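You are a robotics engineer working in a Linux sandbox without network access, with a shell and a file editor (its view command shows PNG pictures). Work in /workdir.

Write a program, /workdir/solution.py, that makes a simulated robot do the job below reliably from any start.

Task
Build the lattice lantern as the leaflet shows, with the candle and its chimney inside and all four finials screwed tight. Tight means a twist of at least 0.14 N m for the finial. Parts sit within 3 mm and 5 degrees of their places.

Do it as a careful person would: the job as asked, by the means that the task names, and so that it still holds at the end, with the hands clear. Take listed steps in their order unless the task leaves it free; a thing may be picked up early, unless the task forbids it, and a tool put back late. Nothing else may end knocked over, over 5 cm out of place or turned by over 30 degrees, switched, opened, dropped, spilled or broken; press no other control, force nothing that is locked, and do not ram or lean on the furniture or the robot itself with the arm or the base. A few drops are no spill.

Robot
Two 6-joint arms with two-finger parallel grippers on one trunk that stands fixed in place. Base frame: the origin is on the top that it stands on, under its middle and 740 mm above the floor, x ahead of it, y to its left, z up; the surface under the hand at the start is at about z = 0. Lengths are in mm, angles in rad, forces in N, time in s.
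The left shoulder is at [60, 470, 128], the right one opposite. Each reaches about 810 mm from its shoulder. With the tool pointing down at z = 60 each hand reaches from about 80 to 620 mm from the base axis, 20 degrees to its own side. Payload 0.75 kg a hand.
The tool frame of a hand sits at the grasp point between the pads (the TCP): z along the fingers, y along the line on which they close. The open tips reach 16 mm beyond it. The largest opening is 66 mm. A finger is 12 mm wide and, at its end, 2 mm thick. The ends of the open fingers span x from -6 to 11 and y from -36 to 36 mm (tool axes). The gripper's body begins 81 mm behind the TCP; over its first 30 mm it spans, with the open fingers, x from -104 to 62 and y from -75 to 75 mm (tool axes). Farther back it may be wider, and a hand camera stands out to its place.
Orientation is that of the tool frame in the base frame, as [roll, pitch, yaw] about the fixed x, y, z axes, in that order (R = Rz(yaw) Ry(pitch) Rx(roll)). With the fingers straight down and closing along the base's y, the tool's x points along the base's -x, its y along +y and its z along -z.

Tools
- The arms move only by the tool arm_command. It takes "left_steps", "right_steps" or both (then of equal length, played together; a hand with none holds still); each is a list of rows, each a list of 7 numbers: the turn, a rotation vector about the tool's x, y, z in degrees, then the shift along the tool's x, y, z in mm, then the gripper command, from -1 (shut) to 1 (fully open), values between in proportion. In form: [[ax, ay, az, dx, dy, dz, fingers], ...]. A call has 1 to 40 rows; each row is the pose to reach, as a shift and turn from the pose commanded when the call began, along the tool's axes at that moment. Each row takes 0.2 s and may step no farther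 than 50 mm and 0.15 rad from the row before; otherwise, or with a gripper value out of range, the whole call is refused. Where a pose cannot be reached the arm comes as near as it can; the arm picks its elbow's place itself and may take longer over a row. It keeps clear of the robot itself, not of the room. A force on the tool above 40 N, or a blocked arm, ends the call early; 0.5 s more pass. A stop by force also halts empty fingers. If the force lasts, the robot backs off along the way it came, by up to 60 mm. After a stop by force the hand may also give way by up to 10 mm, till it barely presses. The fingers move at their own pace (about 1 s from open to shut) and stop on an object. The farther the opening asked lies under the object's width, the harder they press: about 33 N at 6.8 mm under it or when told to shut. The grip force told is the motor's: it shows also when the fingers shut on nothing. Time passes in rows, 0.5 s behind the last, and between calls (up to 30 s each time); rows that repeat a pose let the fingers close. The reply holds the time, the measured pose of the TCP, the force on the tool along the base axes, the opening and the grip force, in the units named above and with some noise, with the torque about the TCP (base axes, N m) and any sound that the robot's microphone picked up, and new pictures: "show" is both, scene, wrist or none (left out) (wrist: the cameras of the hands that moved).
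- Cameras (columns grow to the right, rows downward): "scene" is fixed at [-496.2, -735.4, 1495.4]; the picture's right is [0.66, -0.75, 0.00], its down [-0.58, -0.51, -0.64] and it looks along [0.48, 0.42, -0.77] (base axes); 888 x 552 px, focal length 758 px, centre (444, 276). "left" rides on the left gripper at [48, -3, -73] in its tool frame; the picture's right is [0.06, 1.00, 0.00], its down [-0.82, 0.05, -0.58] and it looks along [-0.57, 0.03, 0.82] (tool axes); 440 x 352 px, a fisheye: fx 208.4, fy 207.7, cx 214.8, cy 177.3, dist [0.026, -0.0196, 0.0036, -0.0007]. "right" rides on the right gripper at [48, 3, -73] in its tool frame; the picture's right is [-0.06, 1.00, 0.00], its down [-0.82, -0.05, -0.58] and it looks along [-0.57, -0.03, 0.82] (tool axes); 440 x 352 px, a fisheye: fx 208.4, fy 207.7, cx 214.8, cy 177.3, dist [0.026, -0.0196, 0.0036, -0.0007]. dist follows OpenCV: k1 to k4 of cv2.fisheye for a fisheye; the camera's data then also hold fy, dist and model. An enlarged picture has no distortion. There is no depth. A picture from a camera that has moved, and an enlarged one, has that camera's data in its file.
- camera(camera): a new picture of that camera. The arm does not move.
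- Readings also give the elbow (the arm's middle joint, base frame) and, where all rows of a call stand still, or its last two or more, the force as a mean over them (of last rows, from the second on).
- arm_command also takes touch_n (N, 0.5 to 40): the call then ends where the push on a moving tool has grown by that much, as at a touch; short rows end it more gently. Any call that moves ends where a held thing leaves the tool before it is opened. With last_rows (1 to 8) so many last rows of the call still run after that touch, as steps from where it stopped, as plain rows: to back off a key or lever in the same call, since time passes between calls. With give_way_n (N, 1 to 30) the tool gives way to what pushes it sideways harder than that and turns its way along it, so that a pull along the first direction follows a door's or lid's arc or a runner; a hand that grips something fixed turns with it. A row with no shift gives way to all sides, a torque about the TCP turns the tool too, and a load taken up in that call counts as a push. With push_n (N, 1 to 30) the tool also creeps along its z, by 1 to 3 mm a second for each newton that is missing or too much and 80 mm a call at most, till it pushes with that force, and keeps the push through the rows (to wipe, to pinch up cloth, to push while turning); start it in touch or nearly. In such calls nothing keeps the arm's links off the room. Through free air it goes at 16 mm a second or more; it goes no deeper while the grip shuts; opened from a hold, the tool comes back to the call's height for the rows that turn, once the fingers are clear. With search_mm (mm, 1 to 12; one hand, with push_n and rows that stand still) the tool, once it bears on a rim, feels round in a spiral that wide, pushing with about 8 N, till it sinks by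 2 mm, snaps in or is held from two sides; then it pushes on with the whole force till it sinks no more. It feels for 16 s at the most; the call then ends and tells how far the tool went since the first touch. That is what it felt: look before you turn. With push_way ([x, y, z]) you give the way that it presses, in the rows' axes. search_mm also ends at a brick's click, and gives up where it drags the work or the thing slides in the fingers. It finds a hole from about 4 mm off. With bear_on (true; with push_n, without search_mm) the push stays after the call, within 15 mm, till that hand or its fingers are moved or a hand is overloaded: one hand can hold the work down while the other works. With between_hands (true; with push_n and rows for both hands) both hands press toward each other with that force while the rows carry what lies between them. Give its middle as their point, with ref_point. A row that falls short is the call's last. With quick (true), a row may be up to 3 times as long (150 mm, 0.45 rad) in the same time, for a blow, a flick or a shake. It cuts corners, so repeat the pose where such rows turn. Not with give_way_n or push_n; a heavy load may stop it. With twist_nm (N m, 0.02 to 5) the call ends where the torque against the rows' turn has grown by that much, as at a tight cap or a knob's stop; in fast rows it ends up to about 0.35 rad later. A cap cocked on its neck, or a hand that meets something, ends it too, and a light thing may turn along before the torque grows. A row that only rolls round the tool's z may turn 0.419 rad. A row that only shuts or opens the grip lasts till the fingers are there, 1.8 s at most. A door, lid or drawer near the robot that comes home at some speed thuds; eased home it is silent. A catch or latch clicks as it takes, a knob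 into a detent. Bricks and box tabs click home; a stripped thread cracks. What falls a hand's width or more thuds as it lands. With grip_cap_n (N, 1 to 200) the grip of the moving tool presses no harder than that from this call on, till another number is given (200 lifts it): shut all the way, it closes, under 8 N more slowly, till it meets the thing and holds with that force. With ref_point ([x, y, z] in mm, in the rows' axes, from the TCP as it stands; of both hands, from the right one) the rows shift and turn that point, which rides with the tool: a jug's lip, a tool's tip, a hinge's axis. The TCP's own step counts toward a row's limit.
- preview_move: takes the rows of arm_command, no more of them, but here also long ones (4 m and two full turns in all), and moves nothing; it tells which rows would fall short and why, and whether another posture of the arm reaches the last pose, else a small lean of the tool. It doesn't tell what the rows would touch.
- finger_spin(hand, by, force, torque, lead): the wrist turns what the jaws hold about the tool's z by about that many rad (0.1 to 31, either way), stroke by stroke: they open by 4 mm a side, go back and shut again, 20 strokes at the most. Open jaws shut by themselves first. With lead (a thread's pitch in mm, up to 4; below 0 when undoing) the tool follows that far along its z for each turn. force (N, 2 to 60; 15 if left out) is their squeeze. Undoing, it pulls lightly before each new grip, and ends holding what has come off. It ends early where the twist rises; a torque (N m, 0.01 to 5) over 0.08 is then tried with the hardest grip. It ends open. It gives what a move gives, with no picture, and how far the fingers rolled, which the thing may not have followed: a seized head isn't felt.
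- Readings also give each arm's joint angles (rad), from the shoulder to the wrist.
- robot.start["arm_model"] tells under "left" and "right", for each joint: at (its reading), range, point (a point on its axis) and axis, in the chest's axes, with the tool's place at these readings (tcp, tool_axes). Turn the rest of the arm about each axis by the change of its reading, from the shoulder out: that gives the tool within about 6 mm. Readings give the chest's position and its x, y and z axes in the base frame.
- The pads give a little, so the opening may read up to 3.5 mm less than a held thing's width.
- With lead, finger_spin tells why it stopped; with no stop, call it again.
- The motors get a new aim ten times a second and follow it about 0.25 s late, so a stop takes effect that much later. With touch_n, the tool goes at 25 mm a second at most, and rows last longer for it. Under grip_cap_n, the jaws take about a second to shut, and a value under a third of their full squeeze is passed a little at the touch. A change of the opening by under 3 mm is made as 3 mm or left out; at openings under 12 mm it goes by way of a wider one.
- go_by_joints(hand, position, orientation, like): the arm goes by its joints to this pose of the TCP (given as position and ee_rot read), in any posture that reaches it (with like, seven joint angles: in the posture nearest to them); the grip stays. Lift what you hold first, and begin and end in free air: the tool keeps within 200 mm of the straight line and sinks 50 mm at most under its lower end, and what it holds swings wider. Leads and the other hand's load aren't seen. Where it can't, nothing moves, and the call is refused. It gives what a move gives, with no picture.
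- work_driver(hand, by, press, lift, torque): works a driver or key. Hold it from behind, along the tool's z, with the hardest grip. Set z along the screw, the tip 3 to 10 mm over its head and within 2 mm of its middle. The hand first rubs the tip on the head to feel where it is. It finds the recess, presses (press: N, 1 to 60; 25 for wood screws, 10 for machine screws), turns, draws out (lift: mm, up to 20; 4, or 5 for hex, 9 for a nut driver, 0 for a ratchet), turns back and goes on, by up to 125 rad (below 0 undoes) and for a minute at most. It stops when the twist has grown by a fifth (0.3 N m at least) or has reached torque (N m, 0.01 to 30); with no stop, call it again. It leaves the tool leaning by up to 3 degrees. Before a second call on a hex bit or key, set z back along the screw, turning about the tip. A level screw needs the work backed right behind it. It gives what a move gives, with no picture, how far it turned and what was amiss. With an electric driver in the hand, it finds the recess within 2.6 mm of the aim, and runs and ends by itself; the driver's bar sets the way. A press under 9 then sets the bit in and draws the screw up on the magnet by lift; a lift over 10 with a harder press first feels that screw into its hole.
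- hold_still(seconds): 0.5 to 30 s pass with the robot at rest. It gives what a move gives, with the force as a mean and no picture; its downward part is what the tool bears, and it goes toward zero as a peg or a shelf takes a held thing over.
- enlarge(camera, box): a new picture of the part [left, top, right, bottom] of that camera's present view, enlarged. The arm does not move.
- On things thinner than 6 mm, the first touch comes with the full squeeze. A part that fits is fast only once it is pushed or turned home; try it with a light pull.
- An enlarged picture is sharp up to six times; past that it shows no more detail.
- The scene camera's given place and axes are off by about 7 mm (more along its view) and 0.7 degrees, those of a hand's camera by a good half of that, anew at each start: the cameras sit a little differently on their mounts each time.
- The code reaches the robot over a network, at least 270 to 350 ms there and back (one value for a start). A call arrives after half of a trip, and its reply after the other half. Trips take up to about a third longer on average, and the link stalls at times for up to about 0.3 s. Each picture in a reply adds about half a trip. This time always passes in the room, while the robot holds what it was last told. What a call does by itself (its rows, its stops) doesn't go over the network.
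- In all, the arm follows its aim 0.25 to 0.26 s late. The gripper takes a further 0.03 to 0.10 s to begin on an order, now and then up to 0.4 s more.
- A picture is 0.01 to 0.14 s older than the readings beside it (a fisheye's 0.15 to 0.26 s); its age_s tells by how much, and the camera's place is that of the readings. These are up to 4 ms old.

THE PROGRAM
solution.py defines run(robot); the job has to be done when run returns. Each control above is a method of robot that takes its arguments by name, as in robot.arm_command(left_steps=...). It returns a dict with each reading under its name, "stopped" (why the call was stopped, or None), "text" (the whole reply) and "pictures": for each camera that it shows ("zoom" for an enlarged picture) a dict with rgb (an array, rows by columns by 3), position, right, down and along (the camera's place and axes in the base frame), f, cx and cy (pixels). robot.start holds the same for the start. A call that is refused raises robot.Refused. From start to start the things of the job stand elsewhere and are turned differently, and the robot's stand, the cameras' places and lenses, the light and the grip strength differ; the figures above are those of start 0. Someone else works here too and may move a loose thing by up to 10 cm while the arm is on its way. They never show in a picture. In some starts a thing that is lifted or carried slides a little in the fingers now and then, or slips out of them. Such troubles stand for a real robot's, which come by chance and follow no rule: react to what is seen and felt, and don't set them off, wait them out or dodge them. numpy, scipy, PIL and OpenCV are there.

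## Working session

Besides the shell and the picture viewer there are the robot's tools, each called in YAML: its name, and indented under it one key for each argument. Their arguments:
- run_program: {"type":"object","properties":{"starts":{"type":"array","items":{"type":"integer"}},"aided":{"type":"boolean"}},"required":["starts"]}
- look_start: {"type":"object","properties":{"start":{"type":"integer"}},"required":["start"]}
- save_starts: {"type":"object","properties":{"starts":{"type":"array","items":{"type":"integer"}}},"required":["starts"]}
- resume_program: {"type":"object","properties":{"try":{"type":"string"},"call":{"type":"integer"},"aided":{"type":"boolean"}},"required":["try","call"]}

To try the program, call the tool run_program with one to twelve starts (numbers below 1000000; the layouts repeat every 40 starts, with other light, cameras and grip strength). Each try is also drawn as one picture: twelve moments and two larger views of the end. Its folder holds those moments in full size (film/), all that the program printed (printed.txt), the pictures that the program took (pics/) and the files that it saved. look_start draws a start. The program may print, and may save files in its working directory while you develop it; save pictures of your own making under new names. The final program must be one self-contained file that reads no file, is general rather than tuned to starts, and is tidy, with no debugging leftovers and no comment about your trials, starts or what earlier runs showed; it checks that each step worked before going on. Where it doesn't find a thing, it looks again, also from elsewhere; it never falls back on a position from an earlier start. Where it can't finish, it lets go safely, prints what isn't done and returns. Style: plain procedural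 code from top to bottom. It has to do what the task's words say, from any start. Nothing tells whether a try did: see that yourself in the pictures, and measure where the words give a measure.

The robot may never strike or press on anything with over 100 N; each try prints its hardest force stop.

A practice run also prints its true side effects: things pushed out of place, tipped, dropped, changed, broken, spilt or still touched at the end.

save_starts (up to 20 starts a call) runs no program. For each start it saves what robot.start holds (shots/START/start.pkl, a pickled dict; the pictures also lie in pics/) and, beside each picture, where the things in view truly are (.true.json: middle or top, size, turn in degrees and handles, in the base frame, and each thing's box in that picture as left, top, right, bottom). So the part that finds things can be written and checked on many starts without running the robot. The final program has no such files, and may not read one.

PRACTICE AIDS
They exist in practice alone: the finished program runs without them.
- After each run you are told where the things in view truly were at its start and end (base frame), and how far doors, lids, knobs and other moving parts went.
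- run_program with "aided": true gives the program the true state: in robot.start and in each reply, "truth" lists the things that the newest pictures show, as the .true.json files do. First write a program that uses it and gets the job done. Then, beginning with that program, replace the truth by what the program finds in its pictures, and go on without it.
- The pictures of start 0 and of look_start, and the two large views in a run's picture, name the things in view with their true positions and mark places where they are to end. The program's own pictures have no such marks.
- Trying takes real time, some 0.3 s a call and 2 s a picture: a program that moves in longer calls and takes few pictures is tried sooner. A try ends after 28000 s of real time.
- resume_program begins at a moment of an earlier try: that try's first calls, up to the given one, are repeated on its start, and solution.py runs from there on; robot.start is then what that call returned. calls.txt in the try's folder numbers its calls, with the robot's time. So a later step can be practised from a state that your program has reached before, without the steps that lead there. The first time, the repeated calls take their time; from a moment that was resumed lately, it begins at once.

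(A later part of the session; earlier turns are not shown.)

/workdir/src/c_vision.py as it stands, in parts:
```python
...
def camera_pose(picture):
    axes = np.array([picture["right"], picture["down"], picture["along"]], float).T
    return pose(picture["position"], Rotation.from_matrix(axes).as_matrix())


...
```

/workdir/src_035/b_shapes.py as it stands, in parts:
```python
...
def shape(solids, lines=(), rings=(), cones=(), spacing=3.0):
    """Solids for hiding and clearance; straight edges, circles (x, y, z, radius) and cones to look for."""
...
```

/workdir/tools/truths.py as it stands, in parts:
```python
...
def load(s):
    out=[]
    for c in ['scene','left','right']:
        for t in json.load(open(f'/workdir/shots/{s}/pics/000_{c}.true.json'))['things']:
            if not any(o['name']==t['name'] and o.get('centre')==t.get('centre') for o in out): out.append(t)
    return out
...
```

run_program:
  starts: [182,183,184,185,186,187,188,189,190,191,192,193]

```text
start 182: the program ran to its end; ended at 3521 s after 1689 calls; force stops 0; side effects: none; picture: runs/035_start182/film.png
truly, at the start (base frame, mm): grooved post middle [380.0, 325.0, 75.0], turned -90.0 degrees; lattice panel middle [240.0, 295.0, 71.0], turned 0.0 degrees; grooved post middle [380.0, 270.0, 75.0], turned -90.0 degrees; lattice panel middle [240.0, 250.0, 71.0], turned 0.0 degrees; grooved post middle [380.0, 215.0, 75.0], turned -90.0 degrees; lattice panel middle [240.0, 205.0, 71.0], turned 0.0 degrees; grooved post middle [380.0, 160.0, 75.0], turned -90.0 degrees; lattice panel middle [240.0, 160.0, 71.0], turned 0.0 degrees; candle cup middle [237.0, -215.0, 21.0], turned 121.0 degrees; pillar candle middle [95.0, -142.0, 16.0], turned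 90.0 degrees; chimney middle [181.0, 31.0, 65.0], turned 167.0 degrees; top frame middle [360.0, -170.0, 18.0], turned -90.0 degrees; copper hood middle [435.0, -304.0, 38.0], turned -5.0 degrees; finial middle [117.0, 179.0, 9.0], turned 61.0 degrees; finial middle [469.0, 165.0, 12.0], turned -7.0 degrees; finial middle [129.0, -340.0, 9.0], turned 60.0 degrees
truly, at the end (base frame, mm): grooved post middle [325.0, -66.0, 90.0], turned -93.0 degrees; lattice panel middle [329.0, -13.0, 93.0], turned 87.0 degrees; grooved post middle [221.0, -60.0, 90.0], turned -93.0 degrees; lattice panel middle [224.0, -8.0, 93.0], turned 86.0 degrees; grooved post middle [332.0, 38.0, 90.0], turned -95.0 degrees; lattice panel middle [280.0, 41.0, 93.0], turned 177.0 degrees; grooved post middle [228.0, 44.0, 90.0], turned -2.0 degrees; lattice panel middle [273.0, -64.0, 93.0], turned -3.0 degrees; candle cup middle [276.0, -11.0, 43.0], turned 7.0 degrees; pillar candle middle [276.0, -11.0, 68.0], turned -121.0 degrees; chimney middle [276.0, -11.0, 91.0], turned 25.0 degrees; top frame middle [277.0, -10.0, 159.0], turned -93.0 degrees; copper hood middle [278.0, -10.0, 184.0], turned 177.0 degrees; finial middle [332.0, 38.0, 180.0], turned -117.0 degrees; finial middle [228.0, 44.0, 180.0], turned -32.0 degrees; finial middle [222.0, -60.0, 180.0], turned -75.0 degrees
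Trying again: the panel does not go in.
Trying again: the finial is not where it was.
The lantern is built and its finials are tight.

start 183: the program ran to its end; ended at 3095 s after 1347 calls; force stops 0; side effects: none; picture: runs/035_start183/film.png
truly, at the start (base frame, mm): grooved post middle [380.0, 325.0, 75.0], turned -90.0 degrees; lattice panel middle [240.0, 295.0, 71.0], turned 0.0 degrees; grooved post middle [380.0, 270.0, 75.0], turned -90.0 degrees; lattice panel middle [240.0, 250.0, 71.0], turned 0.0 degrees; grooved post middle [380.0, 215.0, 75.0], turned -90.0 degrees; lattice panel middle [240.0, 205.0, 71.0], turned 0.0 degrees; grooved post middle [380.0, 160.0, 75.0], turned -90.0 degrees; lattice panel middle [240.0, 160.0, 71.0], turned 0.0 degrees; candle cup middle [220.0, -140.0, 21.0], turned -90.0 degrees; pillar candle middle [163.0, -221.0, 42.0], turned -103.0 degrees; chimney middle [195.0, -312.0, 65.0], turned 156.0 degrees; top frame middle [360.0, -170.0, 18.0], turned -90.0 degrees; copper hood middle [340.0, -357.0, 38.0], turned 119.0 degrees; finial middle [123.0, 4.0, 9.0], turned 88.0 degrees; finial middle [157.0, 94.0, 21.0], turned 178.0 degrees; finial middle [176.0, -64.0, 21.0], turned 145.0 degrees
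truly, at the end (base frame, mm): grooved post middle [330.0, -43.0, 90.0], turned -90.0 degrees; lattice panel middle [226.0, 9.0, 93.0], turned 90.0 degrees; grooved post middle [226.0, -44.0, 90.0], turned -90.0 degrees; lattice panel middle [278.0, 61.0, 93.0], turned -180.0 degrees; grooved post middle [329.0, 61.0, 90.0], turned -90.0 degrees; lattice panel middle [329.0, 10.0, 93.0], turned 90.0 degrees; grooved post middle [226.0, 61.0, 90.0], turned 90.0 degrees; lattice panel middle [278.0, -43.0, 93.0], turned 1.0 degrees; candle cup middle [278.0, 8.0, 43.0], turned -41.0 degrees; pillar candle middle [278.0, 9.0, 68.0], turned -9.0 degrees; chimney middle [278.0, 9.0, 91.0], turned -31.0 degrees; top frame middle [277.0, 9.0, 159.0], turned -90.0 degrees; copper hood middle [277.0, 9.0, 184.0], turned 0.0 degrees; finial middle [330.0, -43.0, 180.0], turned -70.0 degrees; finial middle [330.0, 61.0, 180.0], turned 40.0 degrees; finial middle [226.0, -43.0, 180.0], turned 53.0 degrees
The lantern is built and its finials are tight.

start 184: the program ran to its end; ended at 2982 s after 1355 calls; force stops 0; side effects: none; picture: runs/035_start184/film.png
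truly, at the start (base frame, mm): grooved post middle [380.0, 325.0, 75.0], turned -90.0 degrees; lattice panel middle [240.0, 295.0, 71.0], turned 0.0 degrees; grooved post middle [380.0, 270.0, 75.0], turned -90.0 degrees; lattice panel middle [240.0, 250.0, 71.0], turned 0.0 degrees; grooved post middle [380.0, 215.0, 75.0], turned -90.0 degrees; lattice panel middle [240.0, 205.0, 71.0], turned 0.0 degrees; grooved post middle [380.0, 160.0, 75.0], turned -90.0 degrees; lattice panel middle [240.0, 160.0, 71.0], turned 0.0 degrees; candle cup middle [240.0, -143.0, 21.0], turned 110.0 degrees; pillar candle middle [209.0, -69.0, 42.0], turned -28.0 degrees; chimney middle [208.0, -333.0, 65.0], turned 27.0 degrees; top frame middle [360.0, -170.0, 18.0], turned -90.0 degrees; copper hood middle [332.0, -334.0, 38.0], turned 57.0 degrees; finial middle [318.0, 203.0, 21.0], turned -53.0 degrees; finial middle [178.0, 17.0, 21.0], turned 98.0 degrees; finial middle [127.0, 63.0, 9.0], turned 179.0 degrees
truly, at the end (base frame, mm): grooved post middle [324.0, -42.0, 90.0], turned -92.0 degrees; lattice panel middle [272.0, -41.0, 93.0], turned -2.0 degrees; grooved post middle [220.0, -39.0, 90.0], turned -91.0 degrees; lattice panel middle [326.0, 11.0, 93.0], turned 88.0 degrees; grooved post middle [327.0, 62.0, 90.0], turned -92.0 degrees; lattice panel middle [221.0, 13.0, 93.0], turned 88.0 degrees; grooved post middle [223.0, 66.0, 90.0], turned -2.0 degrees; lattice panel middle [275.0, 64.0, 93.0], turned 178.0 degrees; candle cup middle [274.0, 11.0, 43.0], turned 165.0 degrees; pillar candle middle [274.0, 11.0, 68.0], turned -65.0 degrees; chimney middle [274.0, 10.0, 91.0], turned -161.0 degrees; top frame middle [274.0, 12.0, 159.0], turned -92.0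 degrees; copper hood middle [274.0, 11.0, 184.0], turned -92.0 degrees; finial middle [328.0, 62.0, 180.0], turned 0.0 degrees; finial middle [325.0, -42.0, 180.0], turned 17.0 degrees; finial middle [224.0, 65.0, 180.0], turned 154.0 degrees
The lantern is built and its finials are tight.

start 185: the program ran to its end; ended at 3241 s after 1516 calls; force stops 0; side effects: none; picture: runs/035_start185/film.png
truly, at the start (base frame, mm): grooved post middle [380.0, 325.0, 75.0], turned -90.0 degrees; lattice panel middle [240.0, 295.0, 71.0], turned 0.0 degrees; grooved post middle [380.0, 270.0, 75.0], turned -90.0 degrees; lattice panel middle [240.0, 250.0, 71.0], turned 0.0 degrees; grooved post middle [380.0, 215.0, 75.0], turned -90.0 degrees; lattice panel middle [240.0, 205.0, 71.0], turned 0.0 degrees; grooved post middle [380.0, 160.0, 75.0], turned -90.0 degrees; lattice panel middle [240.0, 160.0, 71.0], turned 0.0 degrees; candle cup middle [181.0, -135.0, 21.0], turned 3.0 degrees; pillar candle middle [114.0, -51.0, 16.0], turned 90.0 degrees; chimney middle [82.0, -261.0, 25.0], turned 89.0 degrees; top frame middle [360.0, -170.0, 18.0], turned -90.0 degrees; copper hood middle [409.0, -290.0, 38.0], turned -91.0 degrees; finial middle [167.0, 95.0, 21.0], turned -90.0 degrees; finial middle [215.0, -22.0, 21.0], turned -168.0 degrees; finial middle [247.0, -129.0, 21.0], turned 139.0 degrees
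truly, at the end (base frame, mm): grooved post middle [336.0, -52.0, 90.0], turned -89.0 degrees; lattice panel middle [232.0, 0.0, 93.0], turned 91.0 degrees; grooved post middle [232.0, -53.0, 90.0], turned -89.0 degrees; lattice panel middle [283.0, 52.0, 93.0], turned -179.0 degrees; grooved post middle [335.0, 52.0, 90.0], turned -88.0 degrees; lattice panel middle [285.0, -52.0, 93.0], turned -180.0 degrees; grooved post middle [231.0, 51.0, 90.0], turned -1.0 degrees; lattice panel middle [336.0, 0.0, 93.0], turned 91.0 degrees; candle cup middle [284.0, 0.0, 43.0], turned -104.0 degrees; pillar candle middle [284.0, 0.0, 68.0], turned -80.0 degrees; chimney middle [284.0, 1.0, 91.0], turned 75.0 degrees; top frame middle [284.0, 0.0, 159.0], turned -179.0 degrees; copper hood middle [284.0, 0.0, 184.0], turned 91.0 degrees; finial middle [335.0, 53.0, 180.0], turned 110.0 degrees; finial middle [232.0, -53.0, 180.0], turned 65.0 degrees; finial middle [231.0, 51.0, 180.0], turned 171.0 degrees
Trying again: stopped in row 8 (right hand): the held thing left the tool; the commanded pose is now the measured one.
Trying again: stopped in row 6 (left hand): the held thing left the tool; the commanded pose is now the measured one.
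The lantern is built and its finials are tight.

start 186: the program ran to its end; ended at 3298 s after 1537 calls; force stops 0; side effects: none; picture: runs/035_start186/film.png
truly, at the start (base frame, mm): grooved post middle [380.0, 325.0, 75.0], turned -90.0 degrees; lattice panel middle [240.0, 295.0, 71.0], turned 0.0 degrees; grooved post middle [380.0, 270.0, 75.0], turned -90.0 degrees; lattice panel middle [240.0, 250.0, 71.0], turned 0.0 degrees; grooved post middle [380.0, 215.0, 75.0], turned -90.0 degrees; lattice panel middle [240.0, 205.0, 71.0], turned 0.0 degrees; grooved post middle [380.0, 160.0, 75.0], turned -90.0 degrees; lattice panel middle [240.0, 160.0, 71.0], turned 0.0 degrees; candle cup middle [176.0, -148.0, 21.0], turned 151.0 degrees; pillar candle middle [221.0, -260.0, 42.0], turned 105.0 degrees; chimney middle [217.0, -330.0, 65.0], turned 71.0 degrees; top frame middle [339.0, -154.0, 18.0], turned 88.0 degrees; copper hood middle [431.0, -313.0, 38.0], turned 39.0 degrees; finial middle [428.0, 164.0, 21.0], turned -76.0 degrees; finial middle [122.0, 44.0, 9.0], turned -47.0 degrees; finial middle [124.0, -225.0, 9.0], turned 146.0 degrees
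truly, at the end (base frame, mm): grooved post middle [318.0, -48.0, 90.0], turned -94.0 degrees; lattice panel middle [266.0, -44.0, 93.0], turned 176.0 degrees; grooved post middle [214.0, -40.0, 90.0], turned -94.0 degrees; lattice panel middle [322.0, 4.0, 93.0], turned 86.0 degrees; grooved post middle [222.0, 63.0, 90.0], turned 85.0 degrees; lattice panel middle [218.0, 12.0, 93.0], turned 86.0 degrees; grooved post middle [326.0, 55.0, 90.0], turned 86.0 degrees; lattice panel middle [274.0, 59.0, 93.0], turned 176.0 degrees; candle cup middle [270.0, 8.0, 43.0], turned 151.0 degrees; pillar candle middle [270.0, 9.0, 68.0], turned -86.0 degrees; top frame middle [270.0, 7.0, 159.0], turned -4.0 degrees; copper hood middle [270.0, 8.0, 184.0], turned -95.0 degrees; finial middle [326.0, 56.0, 180.0], turned -55.0 degrees; finial middle [318.0, -48.0, 180.0], turned -163.0 degrees; finial middle [214.0, -40.0, 180.0], turned -14.0 degrees; finial middle [222.0, 64.0, 180.0], turned -165.0 degrees
Trying again: stopped in row 10 (left hand): the held thing left the tool; the commanded pose is now the measured one.
Trying again: stopped in row 7 (left hand): the held thing left the tool; the commanded pose is now the measured one.
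Trying again: stopped in row 6 (left hand): the held thing left the tool; the commanded pose is now the measured one.
Trying again: the hood is not where it was.
The lantern is built and its finials are tight.

start 187: the program ran to its end; ended at 3286 s after 1496 calls; force stops 0; side effects: none; picture: runs/035_start187/film.png
truly, at the start (base frame, mm): grooved post middle [430.0, 325.0, 75.0], turned -90.0 degrees; lattice panel middle [290.0, 295.0, 71.0], turned 0.0 degrees; grooved post middle [430.0, 270.0, 75.0], turned -90.0 degrees; lattice panel middle [290.0, 250.0, 71.0], turned 0.0 degrees; grooved post middle [430.0, 215.0, 75.0], turned -90.0 degrees; lattice panel middle [290.0, 205.0, 71.0], turned 0.0 degrees; grooved post middle [430.0, 160.0, 75.0], turned -90.0 degrees; lattice panel middle [290.0, 160.0, 71.0], turned 0.0 degrees; candle cup middle [292.0, -354.0, 21.0], turned 58.0 degrees; pillar candle middle [307.0, -227.0, 42.0], turned -137.0 degrees; chimney middle [207.0, -310.0, 65.0], turned -86.0 degrees; top frame middle [410.0, -170.0, 18.0], turned -90.0 degrees; copper hood middle [418.0, -361.0, 38.0], turned 74.0 degrees; finial middle [183.0, -164.0, 9.0], turned -82.0 degrees; finial middle [182.0, -202.0, 9.0], turned -125.0 degrees; finial middle [185.0, 70.0, 9.0], turned 145.0 degrees
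truly, at the end (base frame, mm): grooved post middle [319.0, -49.0, 90.0], turned -93.0 degrees; lattice panel middle [321.0, 3.0, 93.0], turned 87.0 degrees; grooved post middle [215.0, -44.0, 90.0], turned -93.0 degrees; lattice panel middle [217.0, 8.0, 93.0], turned 87.0 degrees; grooved post middle [325.0, 55.0, 90.0], turned -93.0 degrees; lattice panel middle [273.0, 57.0, 93.0], turned 177.0 degrees; grooved post middle [221.0, 61.0, 90.0], turned -95.0 degrees; lattice panel middle [267.0, -46.0, 93.0], turned -3.0 degrees; candle cup middle [270.0, 6.0, 43.0], turned -50.0 degrees; pillar candle middle [270.0, 6.0, 68.0], turned -94.0 degrees; chimney middle [270.0, 7.0, 91.0], turned 85.0 degrees; top frame middle [270.0, 6.0, 159.0], turned -93.0 degrees; copper hood middle [270.0, 7.0, 184.0], turned -3.0 degrees; finial middle [319.0, -49.0, 180.0], turned 110.0 degrees; finial middle [216.0, -43.0, 180.0], turned -177.0 degrees; finial middle [325.0, 55.0, 180.0], turned -100.0 degrees
Trying again: the finial is not where it was.
The lantern is built and its finials are tight.

start 188: the program ran to its end; ended at 3407 s after 1608 calls; force stops 0; side effects: none; picture: runs/035_start188/film.png
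truly, at the start (base frame, mm): grooved post middle [380.0, 325.0, 75.0], turned -90.0 degrees; lattice panel middle [240.0, 295.0, 71.0], turned 0.0 degrees; grooved post middle [380.0, 270.0, 75.0], turned -90.0 degrees; lattice panel middle [240.0, 250.0, 71.0], turned 0.0 degrees; grooved post middle [380.0, 215.0, 75.0], turned -90.0 degrees; lattice panel middle [240.0, 205.0, 71.0], turned 0.0 degrees; grooved post middle [380.0, 160.0, 75.0], turned -90.0 degrees; lattice panel middle [240.0, 160.0, 71.0], turned 0.0 degrees; candle cup middle [230.0, -179.0, 21.0], turned 88.0 degrees; pillar candle middle [181.0, -416.0, 16.0], turned 0.0 degrees; chimney middle [210.0, -292.0, 65.0], turned -9.0 degrees; top frame middle [392.0, -164.0, 18.0], turned -179.0 degrees; copper hood middle [309.0, -314.0, 38.0], turned -108.0 degrees; finial middle [149.0, -219.0, 13.0], turned -173.0 degrees; finial middle [141.0, -75.0, 9.0], turned -141.0 degrees; finial middle [310.0, 190.0, 21.0], turned -125.0 degrees
truly, at the end (base frame, mm): grooved post middle [319.0, -44.0, 90.0], turned -95.0 degrees; lattice panel middle [267.0, -41.0, 93.0], turned 176.0 degrees; grooved post middle [215.0, -37.0, 90.0], turned -95.0 degrees; lattice panel middle [322.0, 7.0, 93.0], turned 86.0 degrees; grooved post middle [327.0, 59.0, 90.0], turned -95.0 degrees; lattice panel middle [220.0, 15.0, 93.0], turned 86.0 degrees; grooved post middle [223.0, 67.0, 90.0], turned -4.0 degrees; lattice panel middle [275.0, 63.0, 93.0], turned 176.0 degrees; candle cup middle [271.0, 12.0, 43.0], turned -64.0 degrees; top frame middle [272.0, 11.0, 159.0], turned 176.0 degrees; copper hood middle [272.0, 12.0, 184.0], turned 86.0 degrees; finial middle [319.0, -44.0, 180.0], turned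 60.0 degrees; finial middle [327.0, 59.0, 180.0], turned -123.0 degrees; finial middle [223.0, 67.0, 180.0], turned -139.0 degrees; finial middle [215.0, -37.0, 180.0], turned -166.0 degrees
Trying again: the finial is not where it was.
Trying again: the fingers missed the finial.
The lantern is built and its finials are tight.

start 189: the program ran to its end; ended at 3044 s after 1420 calls; force stops 0; side effects: none; picture: runs/035_start189/film.png
truly, at the start (base frame, mm): grooved post middle [430.0, 275.0, 75.0], turned -90.0 degrees; lattice panel middle [290.0, 245.0, 71.0], turned 0.0 degrees; grooved post middle [430.0, 220.0, 75.0], turned -90.0 degrees; lattice panel middle [290.0, 200.0, 71.0], turned 0.0 degrees; grooved post middle [430.0, 165.0, 75.0], turned -90.0 degrees; lattice panel middle [290.0, 155.0, 71.0], turned 0.0 degrees; grooved post middle [430.0, 110.0, 75.0], turned -90.0 degrees; lattice panel middle [290.0, 110.0, 71.0], turned 0.0 degrees; candle cup middle [284.0, -220.0, 21.0], turned -156.0 degrees; pillar candle middle [233.0, -330.0, 42.0], turned 168.0 degrees; chimney middle [276.0, -496.0, 25.0], turned -3.0 degrees; top frame middle [410.0, -220.0, 18.0], turned -90.0 degrees; copper hood middle [397.0, -422.0, 37.0], turned -62.0 degrees; finial middle [253.0, 292.0, 21.0], turned 99.0 degrees; finial middle [220.0, -209.0, 21.0], turned 87.0 degrees; finial middle [245.0, 28.0, 21.0], turned 75.0 degrees
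truly, at the end (base frame, mm): grooved post middle [183.0, -40.0, 90.0], turned -108.0 degrees; lattice panel middle [233.0, -56.0, 93.0], turned -18.0 degrees; grooved post middle [314.0, 28.0, 90.0], turned -108.0 degrees; lattice panel middle [298.0, -22.0, 93.0], turned 72.0 degrees; grooved post middle [215.0, 60.0, 90.0], turned -108.0 degrees; lattice panel middle [199.0, 9.0, 93.0], turned 73.0 degrees; grooved post middle [282.0, -72.0, 90.0], turned -108.0 degrees; lattice panel middle [264.0, 44.0, 93.0], turned -18.0 degrees; candle cup middle [249.0, -6.0, 43.0], turned 59.0 degrees; top frame middle [249.0, -6.0, 159.0], turned -108.0 degrees; copper hood middle [249.0, -6.0, 184.0], turned 72.0 degrees; finial middle [314.0, 27.0, 180.0], turned -70.0 degrees; finial middle [183.0, -40.0, 180.0], turned 61.0 degrees; finial middle [282.0, -72.0, 180.0], turned 46.0 degrees; finial middle [215.0, 59.0, 180.0], turned 22.0 degrees
Trying again: the fingers missed the finial.
The lantern is built and its finials are tight.

start 190: the program ran to its end; ended at 3449 s after 1468 calls; force stops 0; side effects: none; picture: runs/035_start190/film.png
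truly, at the start (base frame, mm): grooved post middle [380.0, 325.0, 75.0], turned -90.0 degrees; lattice panel middle [240.0, 295.0, 71.0], turned 0.0 degrees; grooved post middle [380.0, 270.0, 75.0], turned -90.0 degrees; lattice panel middle [240.0, 250.0, 71.0], turned 0.0 degrees; grooved post middle [380.0, 215.0, 75.0], turned -90.0 degrees; lattice panel middle [240.0, 205.0, 71.0], turned 0.0 degrees; grooved post middle [380.0, 160.0, 75.0], turned -90.0 degrees; lattice panel middle [240.0, 160.0, 71.0], turned 0.0 degrees; candle cup middle [196.0, -192.0, 21.0], turned 93.0 degrees; pillar candle middle [173.0, -340.0, 42.0], turned 67.0 degrees; chimney middle [248.0, -317.0, 65.0], turned 100.0 degrees; top frame middle [360.0, -170.0, 18.0], turned -90.0 degrees; copper hood middle [390.0, -312.0, 38.0], turned -120.0 degrees; finial middle [221.0, 355.0, 21.0], turned 54.0 degrees; finial middle [193.0, 130.0, 21.0], turned 147.0 degrees; finial middle [332.0, 168.0, 21.0], turned 130.0 degrees
truly, at the end (base frame, mm): grooved post middle [338.0, -48.0, 90.0], turned -91.0 degrees; lattice panel middle [286.0, -47.0, 93.0], turned 180.0 degrees; grooved post middle [234.0, -47.0, 90.0], turned -91.0 degrees; lattice panel middle [339.0, 4.0, 93.0], turned 89.0 degrees; grooved post middle [339.0, 57.0, 90.0], turned -89.0 degrees; lattice panel middle [234.0, 5.0, 93.0], turned 89.0 degrees; grooved post middle [235.0, 58.0, 90.0], turned 88.0 degrees; lattice panel middle [286.0, 56.0, 93.0], turned 179.0 degrees; candle cup middle [286.0, 5.0, 43.0], turned 123.0 degrees; chimney middle [287.0, 5.0, 91.0], turned -67.0 degrees; top frame middle [286.0, 5.0, 159.0], turned 179.0 degrees; copper hood middle [286.0, 5.0, 184.0], turned 89.0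 degrees; finial middle [234.0, -46.0, 180.0], turned 66.0 degrees; finial middle [235.0, 58.0, 180.0], turned 18.0 degrees; finial middle [339.0, 57.0, 180.0], turned 100.0 degrees; finial middle [338.0, -47.0, 180.0], turned -160.0 degrees
Trying again: stopped in row 6 (left hand): the held thing left the tool; the commanded pose is now the measured one.
Trying again: stopped in row 7 (right hand): the held thing left the tool; the commanded pose is now the measured one.
The lantern is built and its finials are tight.

start 191: the program ran to its end; ended at 3132 s after 1378 calls; force stops 0; side effects: none; picture: runs/035_start191/film.png
truly, at the start (base frame, mm): grooved post middle [430.0, 275.0, 75.0], turned -90.0 degrees; lattice panel middle [290.0, 245.0, 71.0], turned 0.0 degrees; grooved post middle [430.0, 220.0, 75.0], turned -90.0 degrees; lattice panel middle [290.0, 200.0, 71.0], turned 0.0 degrees; grooved post middle [430.0, 165.0, 75.0], turned -90.0 degrees; lattice panel middle [290.0, 155.0, 71.0], turned 0.0 degrees; grooved post middle [430.0, 110.0, 75.0], turned -90.0 degrees; lattice panel middle [290.0, 110.0, 71.0], turned 0.0 degrees; candle cup middle [189.0, -305.0, 17.0], turned 14.0 degrees; pillar candle middle [269.0, -365.0, 42.0], turned 91.0 degrees; chimney middle [242.0, -205.0, 65.0], turned -21.0 degrees; top frame middle [383.0, -205.0, 18.0], turned -5.0 degrees; copper hood middle [450.0, -404.0, 38.0], turned -2.0 degrees; finial middle [273.0, 12.0, 21.0], turned 59.0 degrees; finial middle [183.0, 66.0, 15.0], turned 161.0 degrees; finial middle [178.0, -35.0, 15.0], turned -164.0 degrees
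truly, at the end (base frame, mm): grooved post middle [322.0, -51.0, 90.0], turned -93.0 degrees; lattice panel middle [325.0, 2.0, 93.0], turned 87.0 degrees; grooved post middle [218.0, -45.0, 90.0], turned -94.0 degrees; lattice panel middle [222.0, 7.0, 93.0], turned 86.0 degrees; grooved post middle [329.0, 53.0, 90.0], turned -93.0 degrees; lattice panel middle [270.0, -48.0, 93.0], turned -3.0 degrees; grooved post middle [224.0, 59.0, 90.0], turned -93.0 degrees; lattice panel middle [276.0, 57.0, 93.0], turned -3.0 degrees; chimney middle [272.0, 5.0, 91.0], turned 150.0 degrees; top frame middle [273.0, 4.0, 159.0], turned -3.0 degrees; copper hood middle [273.0, 4.0, 184.0], turned -93.0 degrees; finial middle [218.0, -44.0, 180.0], turned -166.0 degrees; finial middle [329.0, 53.0, 180.0], turned -120.0 degrees; finial middle [225.0, 59.0, 180.0], turned -73.0 degrees; finial middle [322.0, -51.0, 180.0], turned 153.0 degrees
The lantern is built and its finials are tight.

start 192: the program ran to its end; ended at 3015 s after 1423 calls; force stops 0; side effects: none; picture: runs/035_start192/film.png
truly, at the start (base frame, mm): grooved post middle [380.0, 325.0, 75.0], turned -90.0 degrees; lattice panel middle [240.0, 295.0, 71.0], turned 0.0 degrees; grooved post middle [380.0, 270.0, 75.0], turned -90.0 degrees; lattice panel middle [240.0, 250.0, 71.0], turned 0.0 degrees; grooved post middle [380.0, 215.0, 75.0], turned -90.0 degrees; lattice panel middle [240.0, 205.0, 71.0], turned 0.0 degrees; grooved post middle [380.0, 160.0, 75.0], turned -90.0 degrees; lattice panel middle [240.0, 160.0, 71.0], turned 0.0 degrees; candle cup middle [230.0, -269.0, 21.0], turned 109.0 degrees; pillar candle middle [158.0, -168.0, 42.0], turned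 -102.0 degrees; chimney middle [200.0, -361.0, 65.0], turned -15.0 degrees; top frame middle [383.0, -167.0, 18.0], turned -114.0 degrees; copper hood middle [362.0, -356.0, 38.0], turned 79.0 degrees; finial middle [347.0, 169.0, 21.0], turned 37.0 degrees; finial middle [434.0, 188.0, 21.0], turned 25.0 degrees; finial middle [203.0, -171.0, 21.0], turned -174.0 degrees
truly, at the end (base frame, mm): grooved post middle [327.0, -52.0, 90.0], turned -92.0 degrees; lattice panel middle [275.0, -50.0, 93.0], turned 178.0 degrees; grooved post middle [223.0, -48.0, 90.0], turned -92.0 degrees; lattice panel middle [329.0, 0.0, 93.0], turned 88.0 degrees; grooved post middle [331.0, 52.0, 90.0], turned -91.0 degrees; lattice panel middle [225.0, 4.0, 93.0], turned 88.0 degrees; grooved post middle [227.0, 56.0, 90.0], turned -4.0 degrees; lattice panel middle [279.0, 54.0, 93.0], turned 178.0 degrees; candle cup middle [277.0, 3.0, 43.0], turned -42.0 degrees; pillar candle middle [277.0, 3.0, 68.0], turned -95.0 degrees; top frame middle [278.0, 3.0, 159.0], turned 178.0 degrees; copper hood middle [277.0, 3.0, 184.0], turned -2.0 degrees; finial middle [331.0, 52.0, 180.0], turned -69.0 degrees; finial middle [227.0, 56.0, 180.0], turned -119.0 degrees; finial middle [223.0, -48.0, 180.0], turned 37.0 degrees; finial middle [327.0, -52.0, 180.0], turned 86.0 degrees
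The lantern is built and its finials are tight.

start 193: the program ran to its end; ended at 3042 s after 1450 calls; force stops 0; side effects: none; picture: runs/035_start193/film.png
truly, at the start (base frame, mm): grooved post middle [380.0, 325.0, 75.0], turned -90.0 degrees; lattice panel middle [240.0, 295.0, 71.0], turned 0.0 degrees; grooved post middle [380.0, 270.0, 75.0], turned -90.0 degrees; lattice panel middle [240.0, 250.0, 71.0], turned 0.0 degrees; grooved post middle [380.0, 215.0, 75.0], turned -90.0 degrees; lattice panel middle [240.0, 205.0, 71.0], turned 0.0 degrees; grooved post middle [380.0, 160.0, 75.0], turned -90.0 degrees; lattice panel middle [240.0, 160.0, 71.0], turned 0.0 degrees; candle cup middle [220.0, -140.0, 21.0], turned -90.0 degrees; pillar candle middle [439.0, -310.0, 42.0], turned 65.0 degrees; chimney middle [230.0, -256.0, 65.0], turned -19.0 degrees; top frame middle [360.0, -170.0, 18.0], turned -90.0 degrees; copper hood middle [343.0, -354.0, 38.0], turned 135.0 degrees; finial middle [139.0, 12.0, 9.0], turned -70.0 degrees; finial middle [320.0, 169.0, 21.0], turned 72.0 degrees; finial middle [167.0, 70.0, 21.0], turned 134.0 degrees
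truly, at the end (base frame, mm): grooved post middle [319.0, -53.0, 90.0], turned -94.0 degrees; lattice panel middle [322.0, -1.0, 93.0], turned 86.0 degrees; grooved post middle [215.0, -46.0, 90.0], turned -94.0 degrees; lattice panel middle [219.0, 6.0, 93.0], turned 86.0 degrees; grooved post middle [326.0, 51.0, 90.0], turned -92.0 degrees; lattice panel middle [273.0, 54.0, 93.0], turned 176.0 degrees; grooved post middle [222.0, 58.0, 90.0], turned -5.0 degrees; lattice panel middle [267.0, -50.0, 93.0], turned -4.0 degrees; candle cup middle [271.0, 2.0, 43.0], turned 53.0 degrees; pillar candle middle [271.0, 3.0, 68.0], turned 127.0 degrees; chimney middle [271.0, 2.0, 91.0], turned 155.0 degrees; top frame middle [271.0, 3.0, 159.0], turned -94.0 degrees; copper hood middle [271.0, 3.0, 184.0], turned -4.0 degrees; finial middle [319.0, -53.0, 180.0], turned 90.0 degrees; finial middle [326.0, 51.0, 180.0], turned -70.0 degrees; finial middle [222.0, 58.0, 180.0], turned -86.0 degrees
The lantern is built and its finials are tight.
```

```bash
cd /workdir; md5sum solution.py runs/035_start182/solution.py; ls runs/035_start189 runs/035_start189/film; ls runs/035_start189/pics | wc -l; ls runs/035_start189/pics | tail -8
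```

```text
88647f5f3338d2e7063b8c25c8195898  solution.py
88647f5f3338d2e7063b8c25c8195898  runs/035_start182/solution.py
runs/035_start189:
calls.txt
film
film.png
pics
printed.txt
solution.py

runs/035_start189/film:
00_0s.png
01_50s.png
02_129s.png
03_222s.png
04_444s.png
05_683s.png
06_1043s.png
07_1288s.png
08_1593s.png
09_1977s.png
10_2717s.png
11_3044s.png
904
977_zoom.json
977_zoom.png
995_zoom.json
995_zoom.png
996_zoom.json
996_zoom.png
997_zoom.json
997_zoom.png
```

View /workdir/runs/035_start189/film.png

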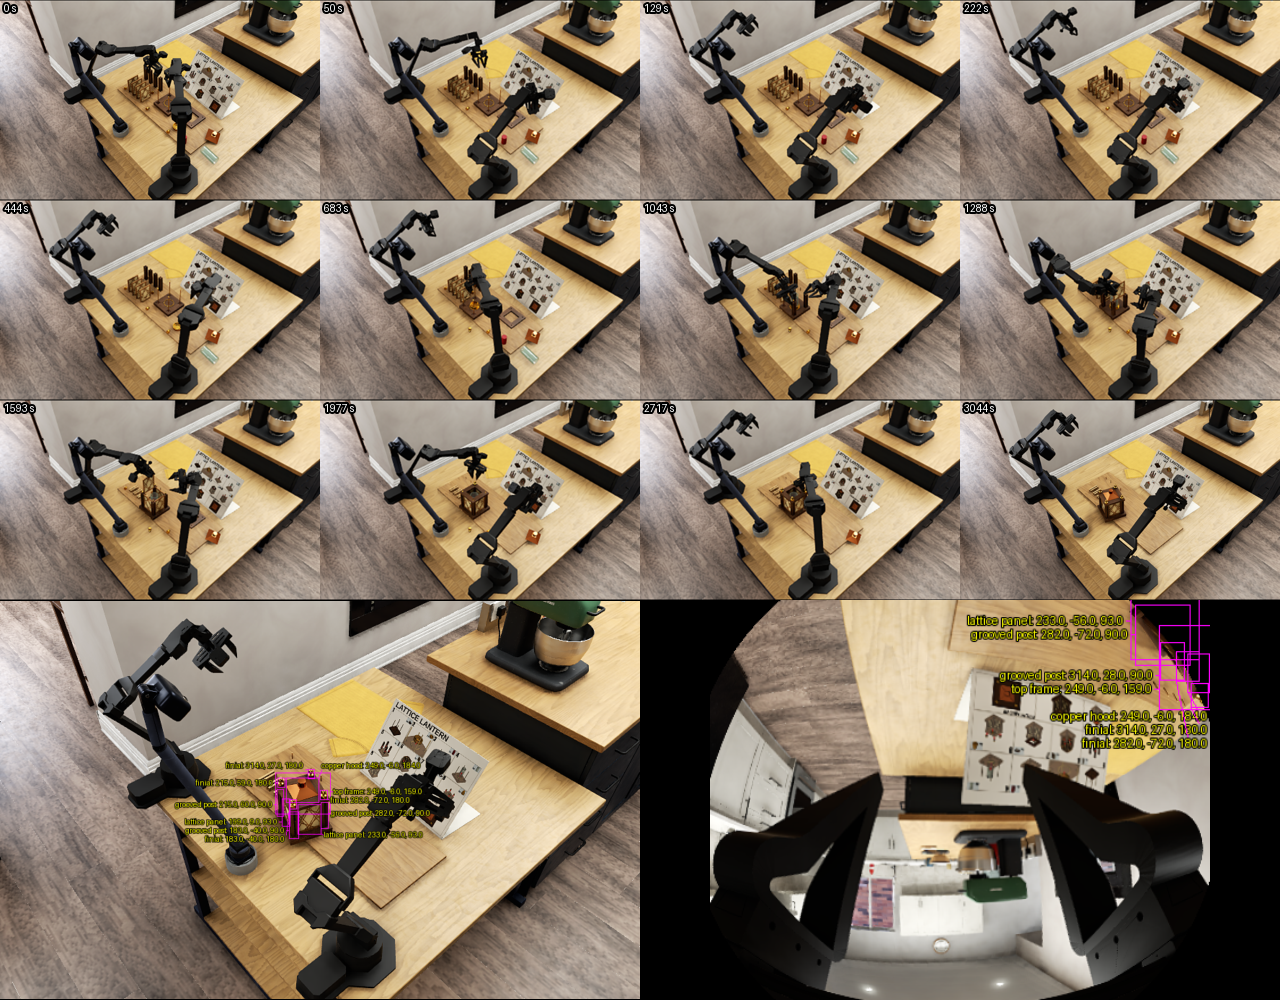

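```bash
cd /workdir && cat runs/035_start189/pics/997_zoom.json | head -c 500; echo; python3 - <<'E'
import glob,json,os
import numpy as np, cv2
C={182:(277,-10),183:(278,9),184:(274,11),185:(284,0),186:(270,8),187:(270,6),188:(271,12),189:(249,-6),190:(286,5),191:(273,4),192:(277,3),193:(271,3)}
ends=[];ins=[]
for s,c in C.items():
    fs=sorted(glob.glob(f'runs/035_start{s}/pics/*_zoom.png'),key=lambda f:int(os.path.basename(f).split('_')[0]))
    def tile(f):
        im=cv2.imread(f); k=400/max(im.shape[:2]); im=cv2.resize(im,None,fx=k,fy=k,interpolation=cv2.INTER_AREA)
        t=np.zeros((400,400,3),np.uint8); t[:im.shape[0],:im.shape[1]]=im[:400,:400]
        cv2.putText(t,f'{s} {os.path.basename(f).split("_")[0]}',(4,18),0,.6,(255,255,0),2); return t
    ends.append(tile(fs[-1]))
    # the scene camera's last picture of the lantern before the hood is fetched
    cand=[]
    for f in fs:
        n=int(os.path.basename(f).split('_')[0]); j=json.load(open(f[:-3]+'json'))
        R=np.array([j['right'],j['down'],j['along']]); p=np.array(j['position']); l=R@(np.array([*c,98])-p)
        if l[2]<50 or p[2]>900: continue
        u=np.array([j['cx'],j['cy']])+j['f']*l[:2]/l[2]
        d=p-np.array([*c,98]); el=d[2]/np.linalg.norm(d)
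        last=int(os.path.basename(fs[-1]).split('_')[0])
        if (u>50).all() and (u<390).all() and n>last*.45 and np.linalg.norm(d)<450: cand.append((el,n,f))
    print(s,[(round(e,2),n) for e,n,f in sorted(cand)[::-1][:6]])
cv2.imwrite('/tmp/ends.png',np.vstack([np.hstack(ends[i:i+4]) for i in (0,4,8)]))
E
```

```text
{"position": [-513.8, -974.4, 1370.4], "right": [0.7423, -0.6701, 0.0], "down": [-0.476, -0.5272, -0.7039], "along": [0.4717, 0.5225, -0.7103], "f": 4549.8, "cx": 529.2, "cy": 551.4, "age_s": 0.063}
182 [(np.float64(1.0), 1544), (np.float64(1.0), 1514), (np.float64(1.0), 1522), (np.float64(1.0), 1761), (np.float64(1.0), 1493), (np.float64(1.0), 1485)]
183 [(np.float64(1.0), 1417), (np.float64(1.0), 1401), (np.float64(1.0), 1397), (np.float64(1.0), 1410), (np.float64(0.99), 694), (np.float64(0.99), 698)]
184 [(np.float64(1.0), 1422), (np.float64(1.0), 1406), (np.float64(1.0), 1402), (np.float64(1.0), 1415), (np.float64(0.99), 1151), (np.float64(0.99), 1167)]
185 [(np.float64(1.0), 1585), (np.float64(1.0), 1566), (np.float64(1.0), 1570), (np.float64(1.0), 1578), (np.float64(0.99), 859), (np.float64(0.98), 795)]
186 [(np.float64(1.0), 1607), (np.float64(1.0), 1588), (np.float64(1.0), 1584), (np.float64(1.0), 1600), (np.float64(1.0), 1300), (np.float64(0.99), 1320)]
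187 [(np.float64(1.0), 1566), (np.float64(1.0), 1547), (np.float64(1.0), 1551), (np.float64(1.0), 1559), (np.float64(0.99), 838), (np.float64(0.99), 842)]
188 [(np.float64(1.0), 1677), (np.float64(1.0), 1656), (np.float64(1.0), 1660), (np.float64(1.0), 1670), (np.float64(1.0), 1396), (np.float64(0.99), 757)]
189 [(np.float64(1.0), 726), (np.float64(1.0), 722), (np.float64(1.0), 741), (np.float64(1.0), 746), (np.float64(1.0), 755), (np.float64(1.0), 768)]
190 [(np.float64(1.0), 1531), (np.float64(1.0), 1517), (np.float64(1.0), 1521), (np.float64(1.0), 1538), (np.float64(0.99), 1014), (np.float64(0.99), 730)]
191 [(np.float64(1.0), 1183), (np.float64(1.0), 1447), (np.float64(1.0), 1203), (np.float64(1.0), 1427), (np.float64(1.0), 1193), (np.float64(1.0), 1431)]
192 [(np.float64(1.0), 1492), (np.float64(1.0), 1471), (np.float64(1.0), 1485), (np.float64(1.0), 1475), (np.float64(0.99), 1262), (np.float64(0.99), 1245)]
193 [(np.float64(1.0), 1518), (np.float64(1.0), 1495), (np.float64(1.0), 1499), (np.float64(1.0), 1511), (np.float64(0.99), 1236), (np.float64(0.99), 729)]
```

View /tmp/ends.png

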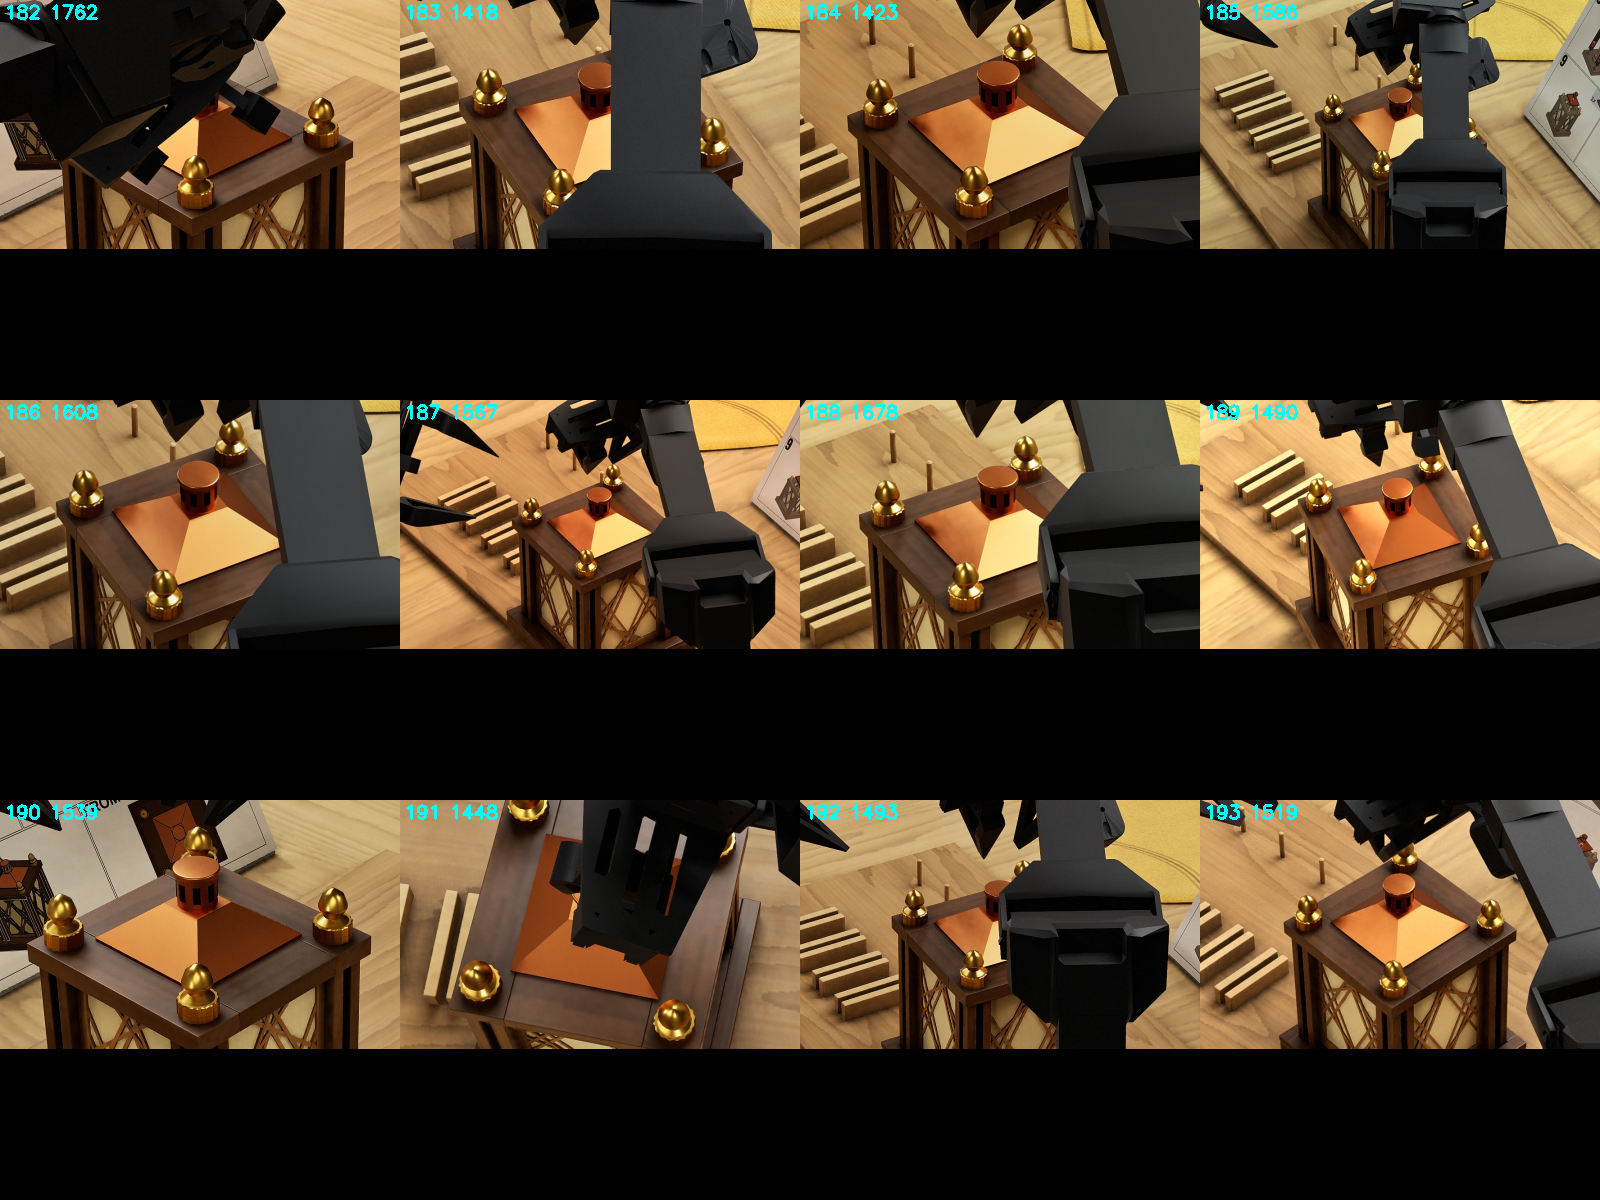

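```bash
cd /workdir && python3 - <<'E'
import glob,json,os
import numpy as np, cv2
C={182:(277,-10),183:(278,9),184:(274,11),185:(284,0),186:(270,8),187:(270,6),188:(271,12),189:(249,-6),190:(286,5),191:(273,4),192:(277,3),193:(271,3)}
num=lambda f:int(os.path.basename(f).split('_')[0])
ends=[];ins=[]
for s,c in C.items():
    fs=sorted(glob.glob(f'runs/035_start{s}/pics/*_zoom.png'),key=num)
    def tile(f):
        im=cv2.imread(f); k=380/max(im.shape[:2]); im=cv2.resize(im,None,fx=k,fy=k,interpolation=cv2.INTER_AREA)
        t=np.zeros((380,380,3),np.uint8); t[:im.shape[0],:im.shape[1]]=im[:380,:380]
        cv2.putText(t,f'{s} {num(f)}',(4,18),0,.6,(255,255,0),2); return t
    if s in (182,183,184,185,187,193): ends.append(tile(fs[-3]))
    else:
        cand=[]
        for f in fs:
            j=json.load(open(f[:-3]+'json')); R=np.array([j['right'],j['down'],j['along']]); p=np.array(j['position']); l=R@(np.array([*c,80])-p)
            if l[2]<50 or num(f)<250: continue
            u=(np.array([j['cx'],j['cy']])+j['f']*l[:2]/l[2]).astype(int)
            if (u>40).all() and (u<400).all():
                b,g,r=cv2.imread(f)[u[1]-3:u[1]+4,u[0]-3:u[0]+4].reshape(-1,3).mean(0)
                if r>1.3*g and b>.8*g and r>60: cand.append(f)
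        print(s,[num(f) for f in cand][::4],num(cand[-1]))
        ins+=[tile(cand[len(cand)//2]),tile(cand[-1])]
cv2.imwrite('/tmp/ends.png',np.vstack([np.hstack(ends[i:i+3]) for i in (0,3)]))
cv2.imwrite('/tmp/ins.png',np.vstack([np.hstack(ins[i:i+4]) for i in (0,4,8)]))
E
```

```text
186 [280, 354, 880, 1199, 1310, 1344] 1367
188 [319, 343, 352, 698, 881] 881
189 [358, 920] 935
190 [277, 334, 359, 625, 638, 661, 1098, 1135, 1249] 1249
191 [379, 400, 644, 1045, 1078] 1094
192 [269, 304, 439, 535, 691, 734, 1049, 1088] 1120
```

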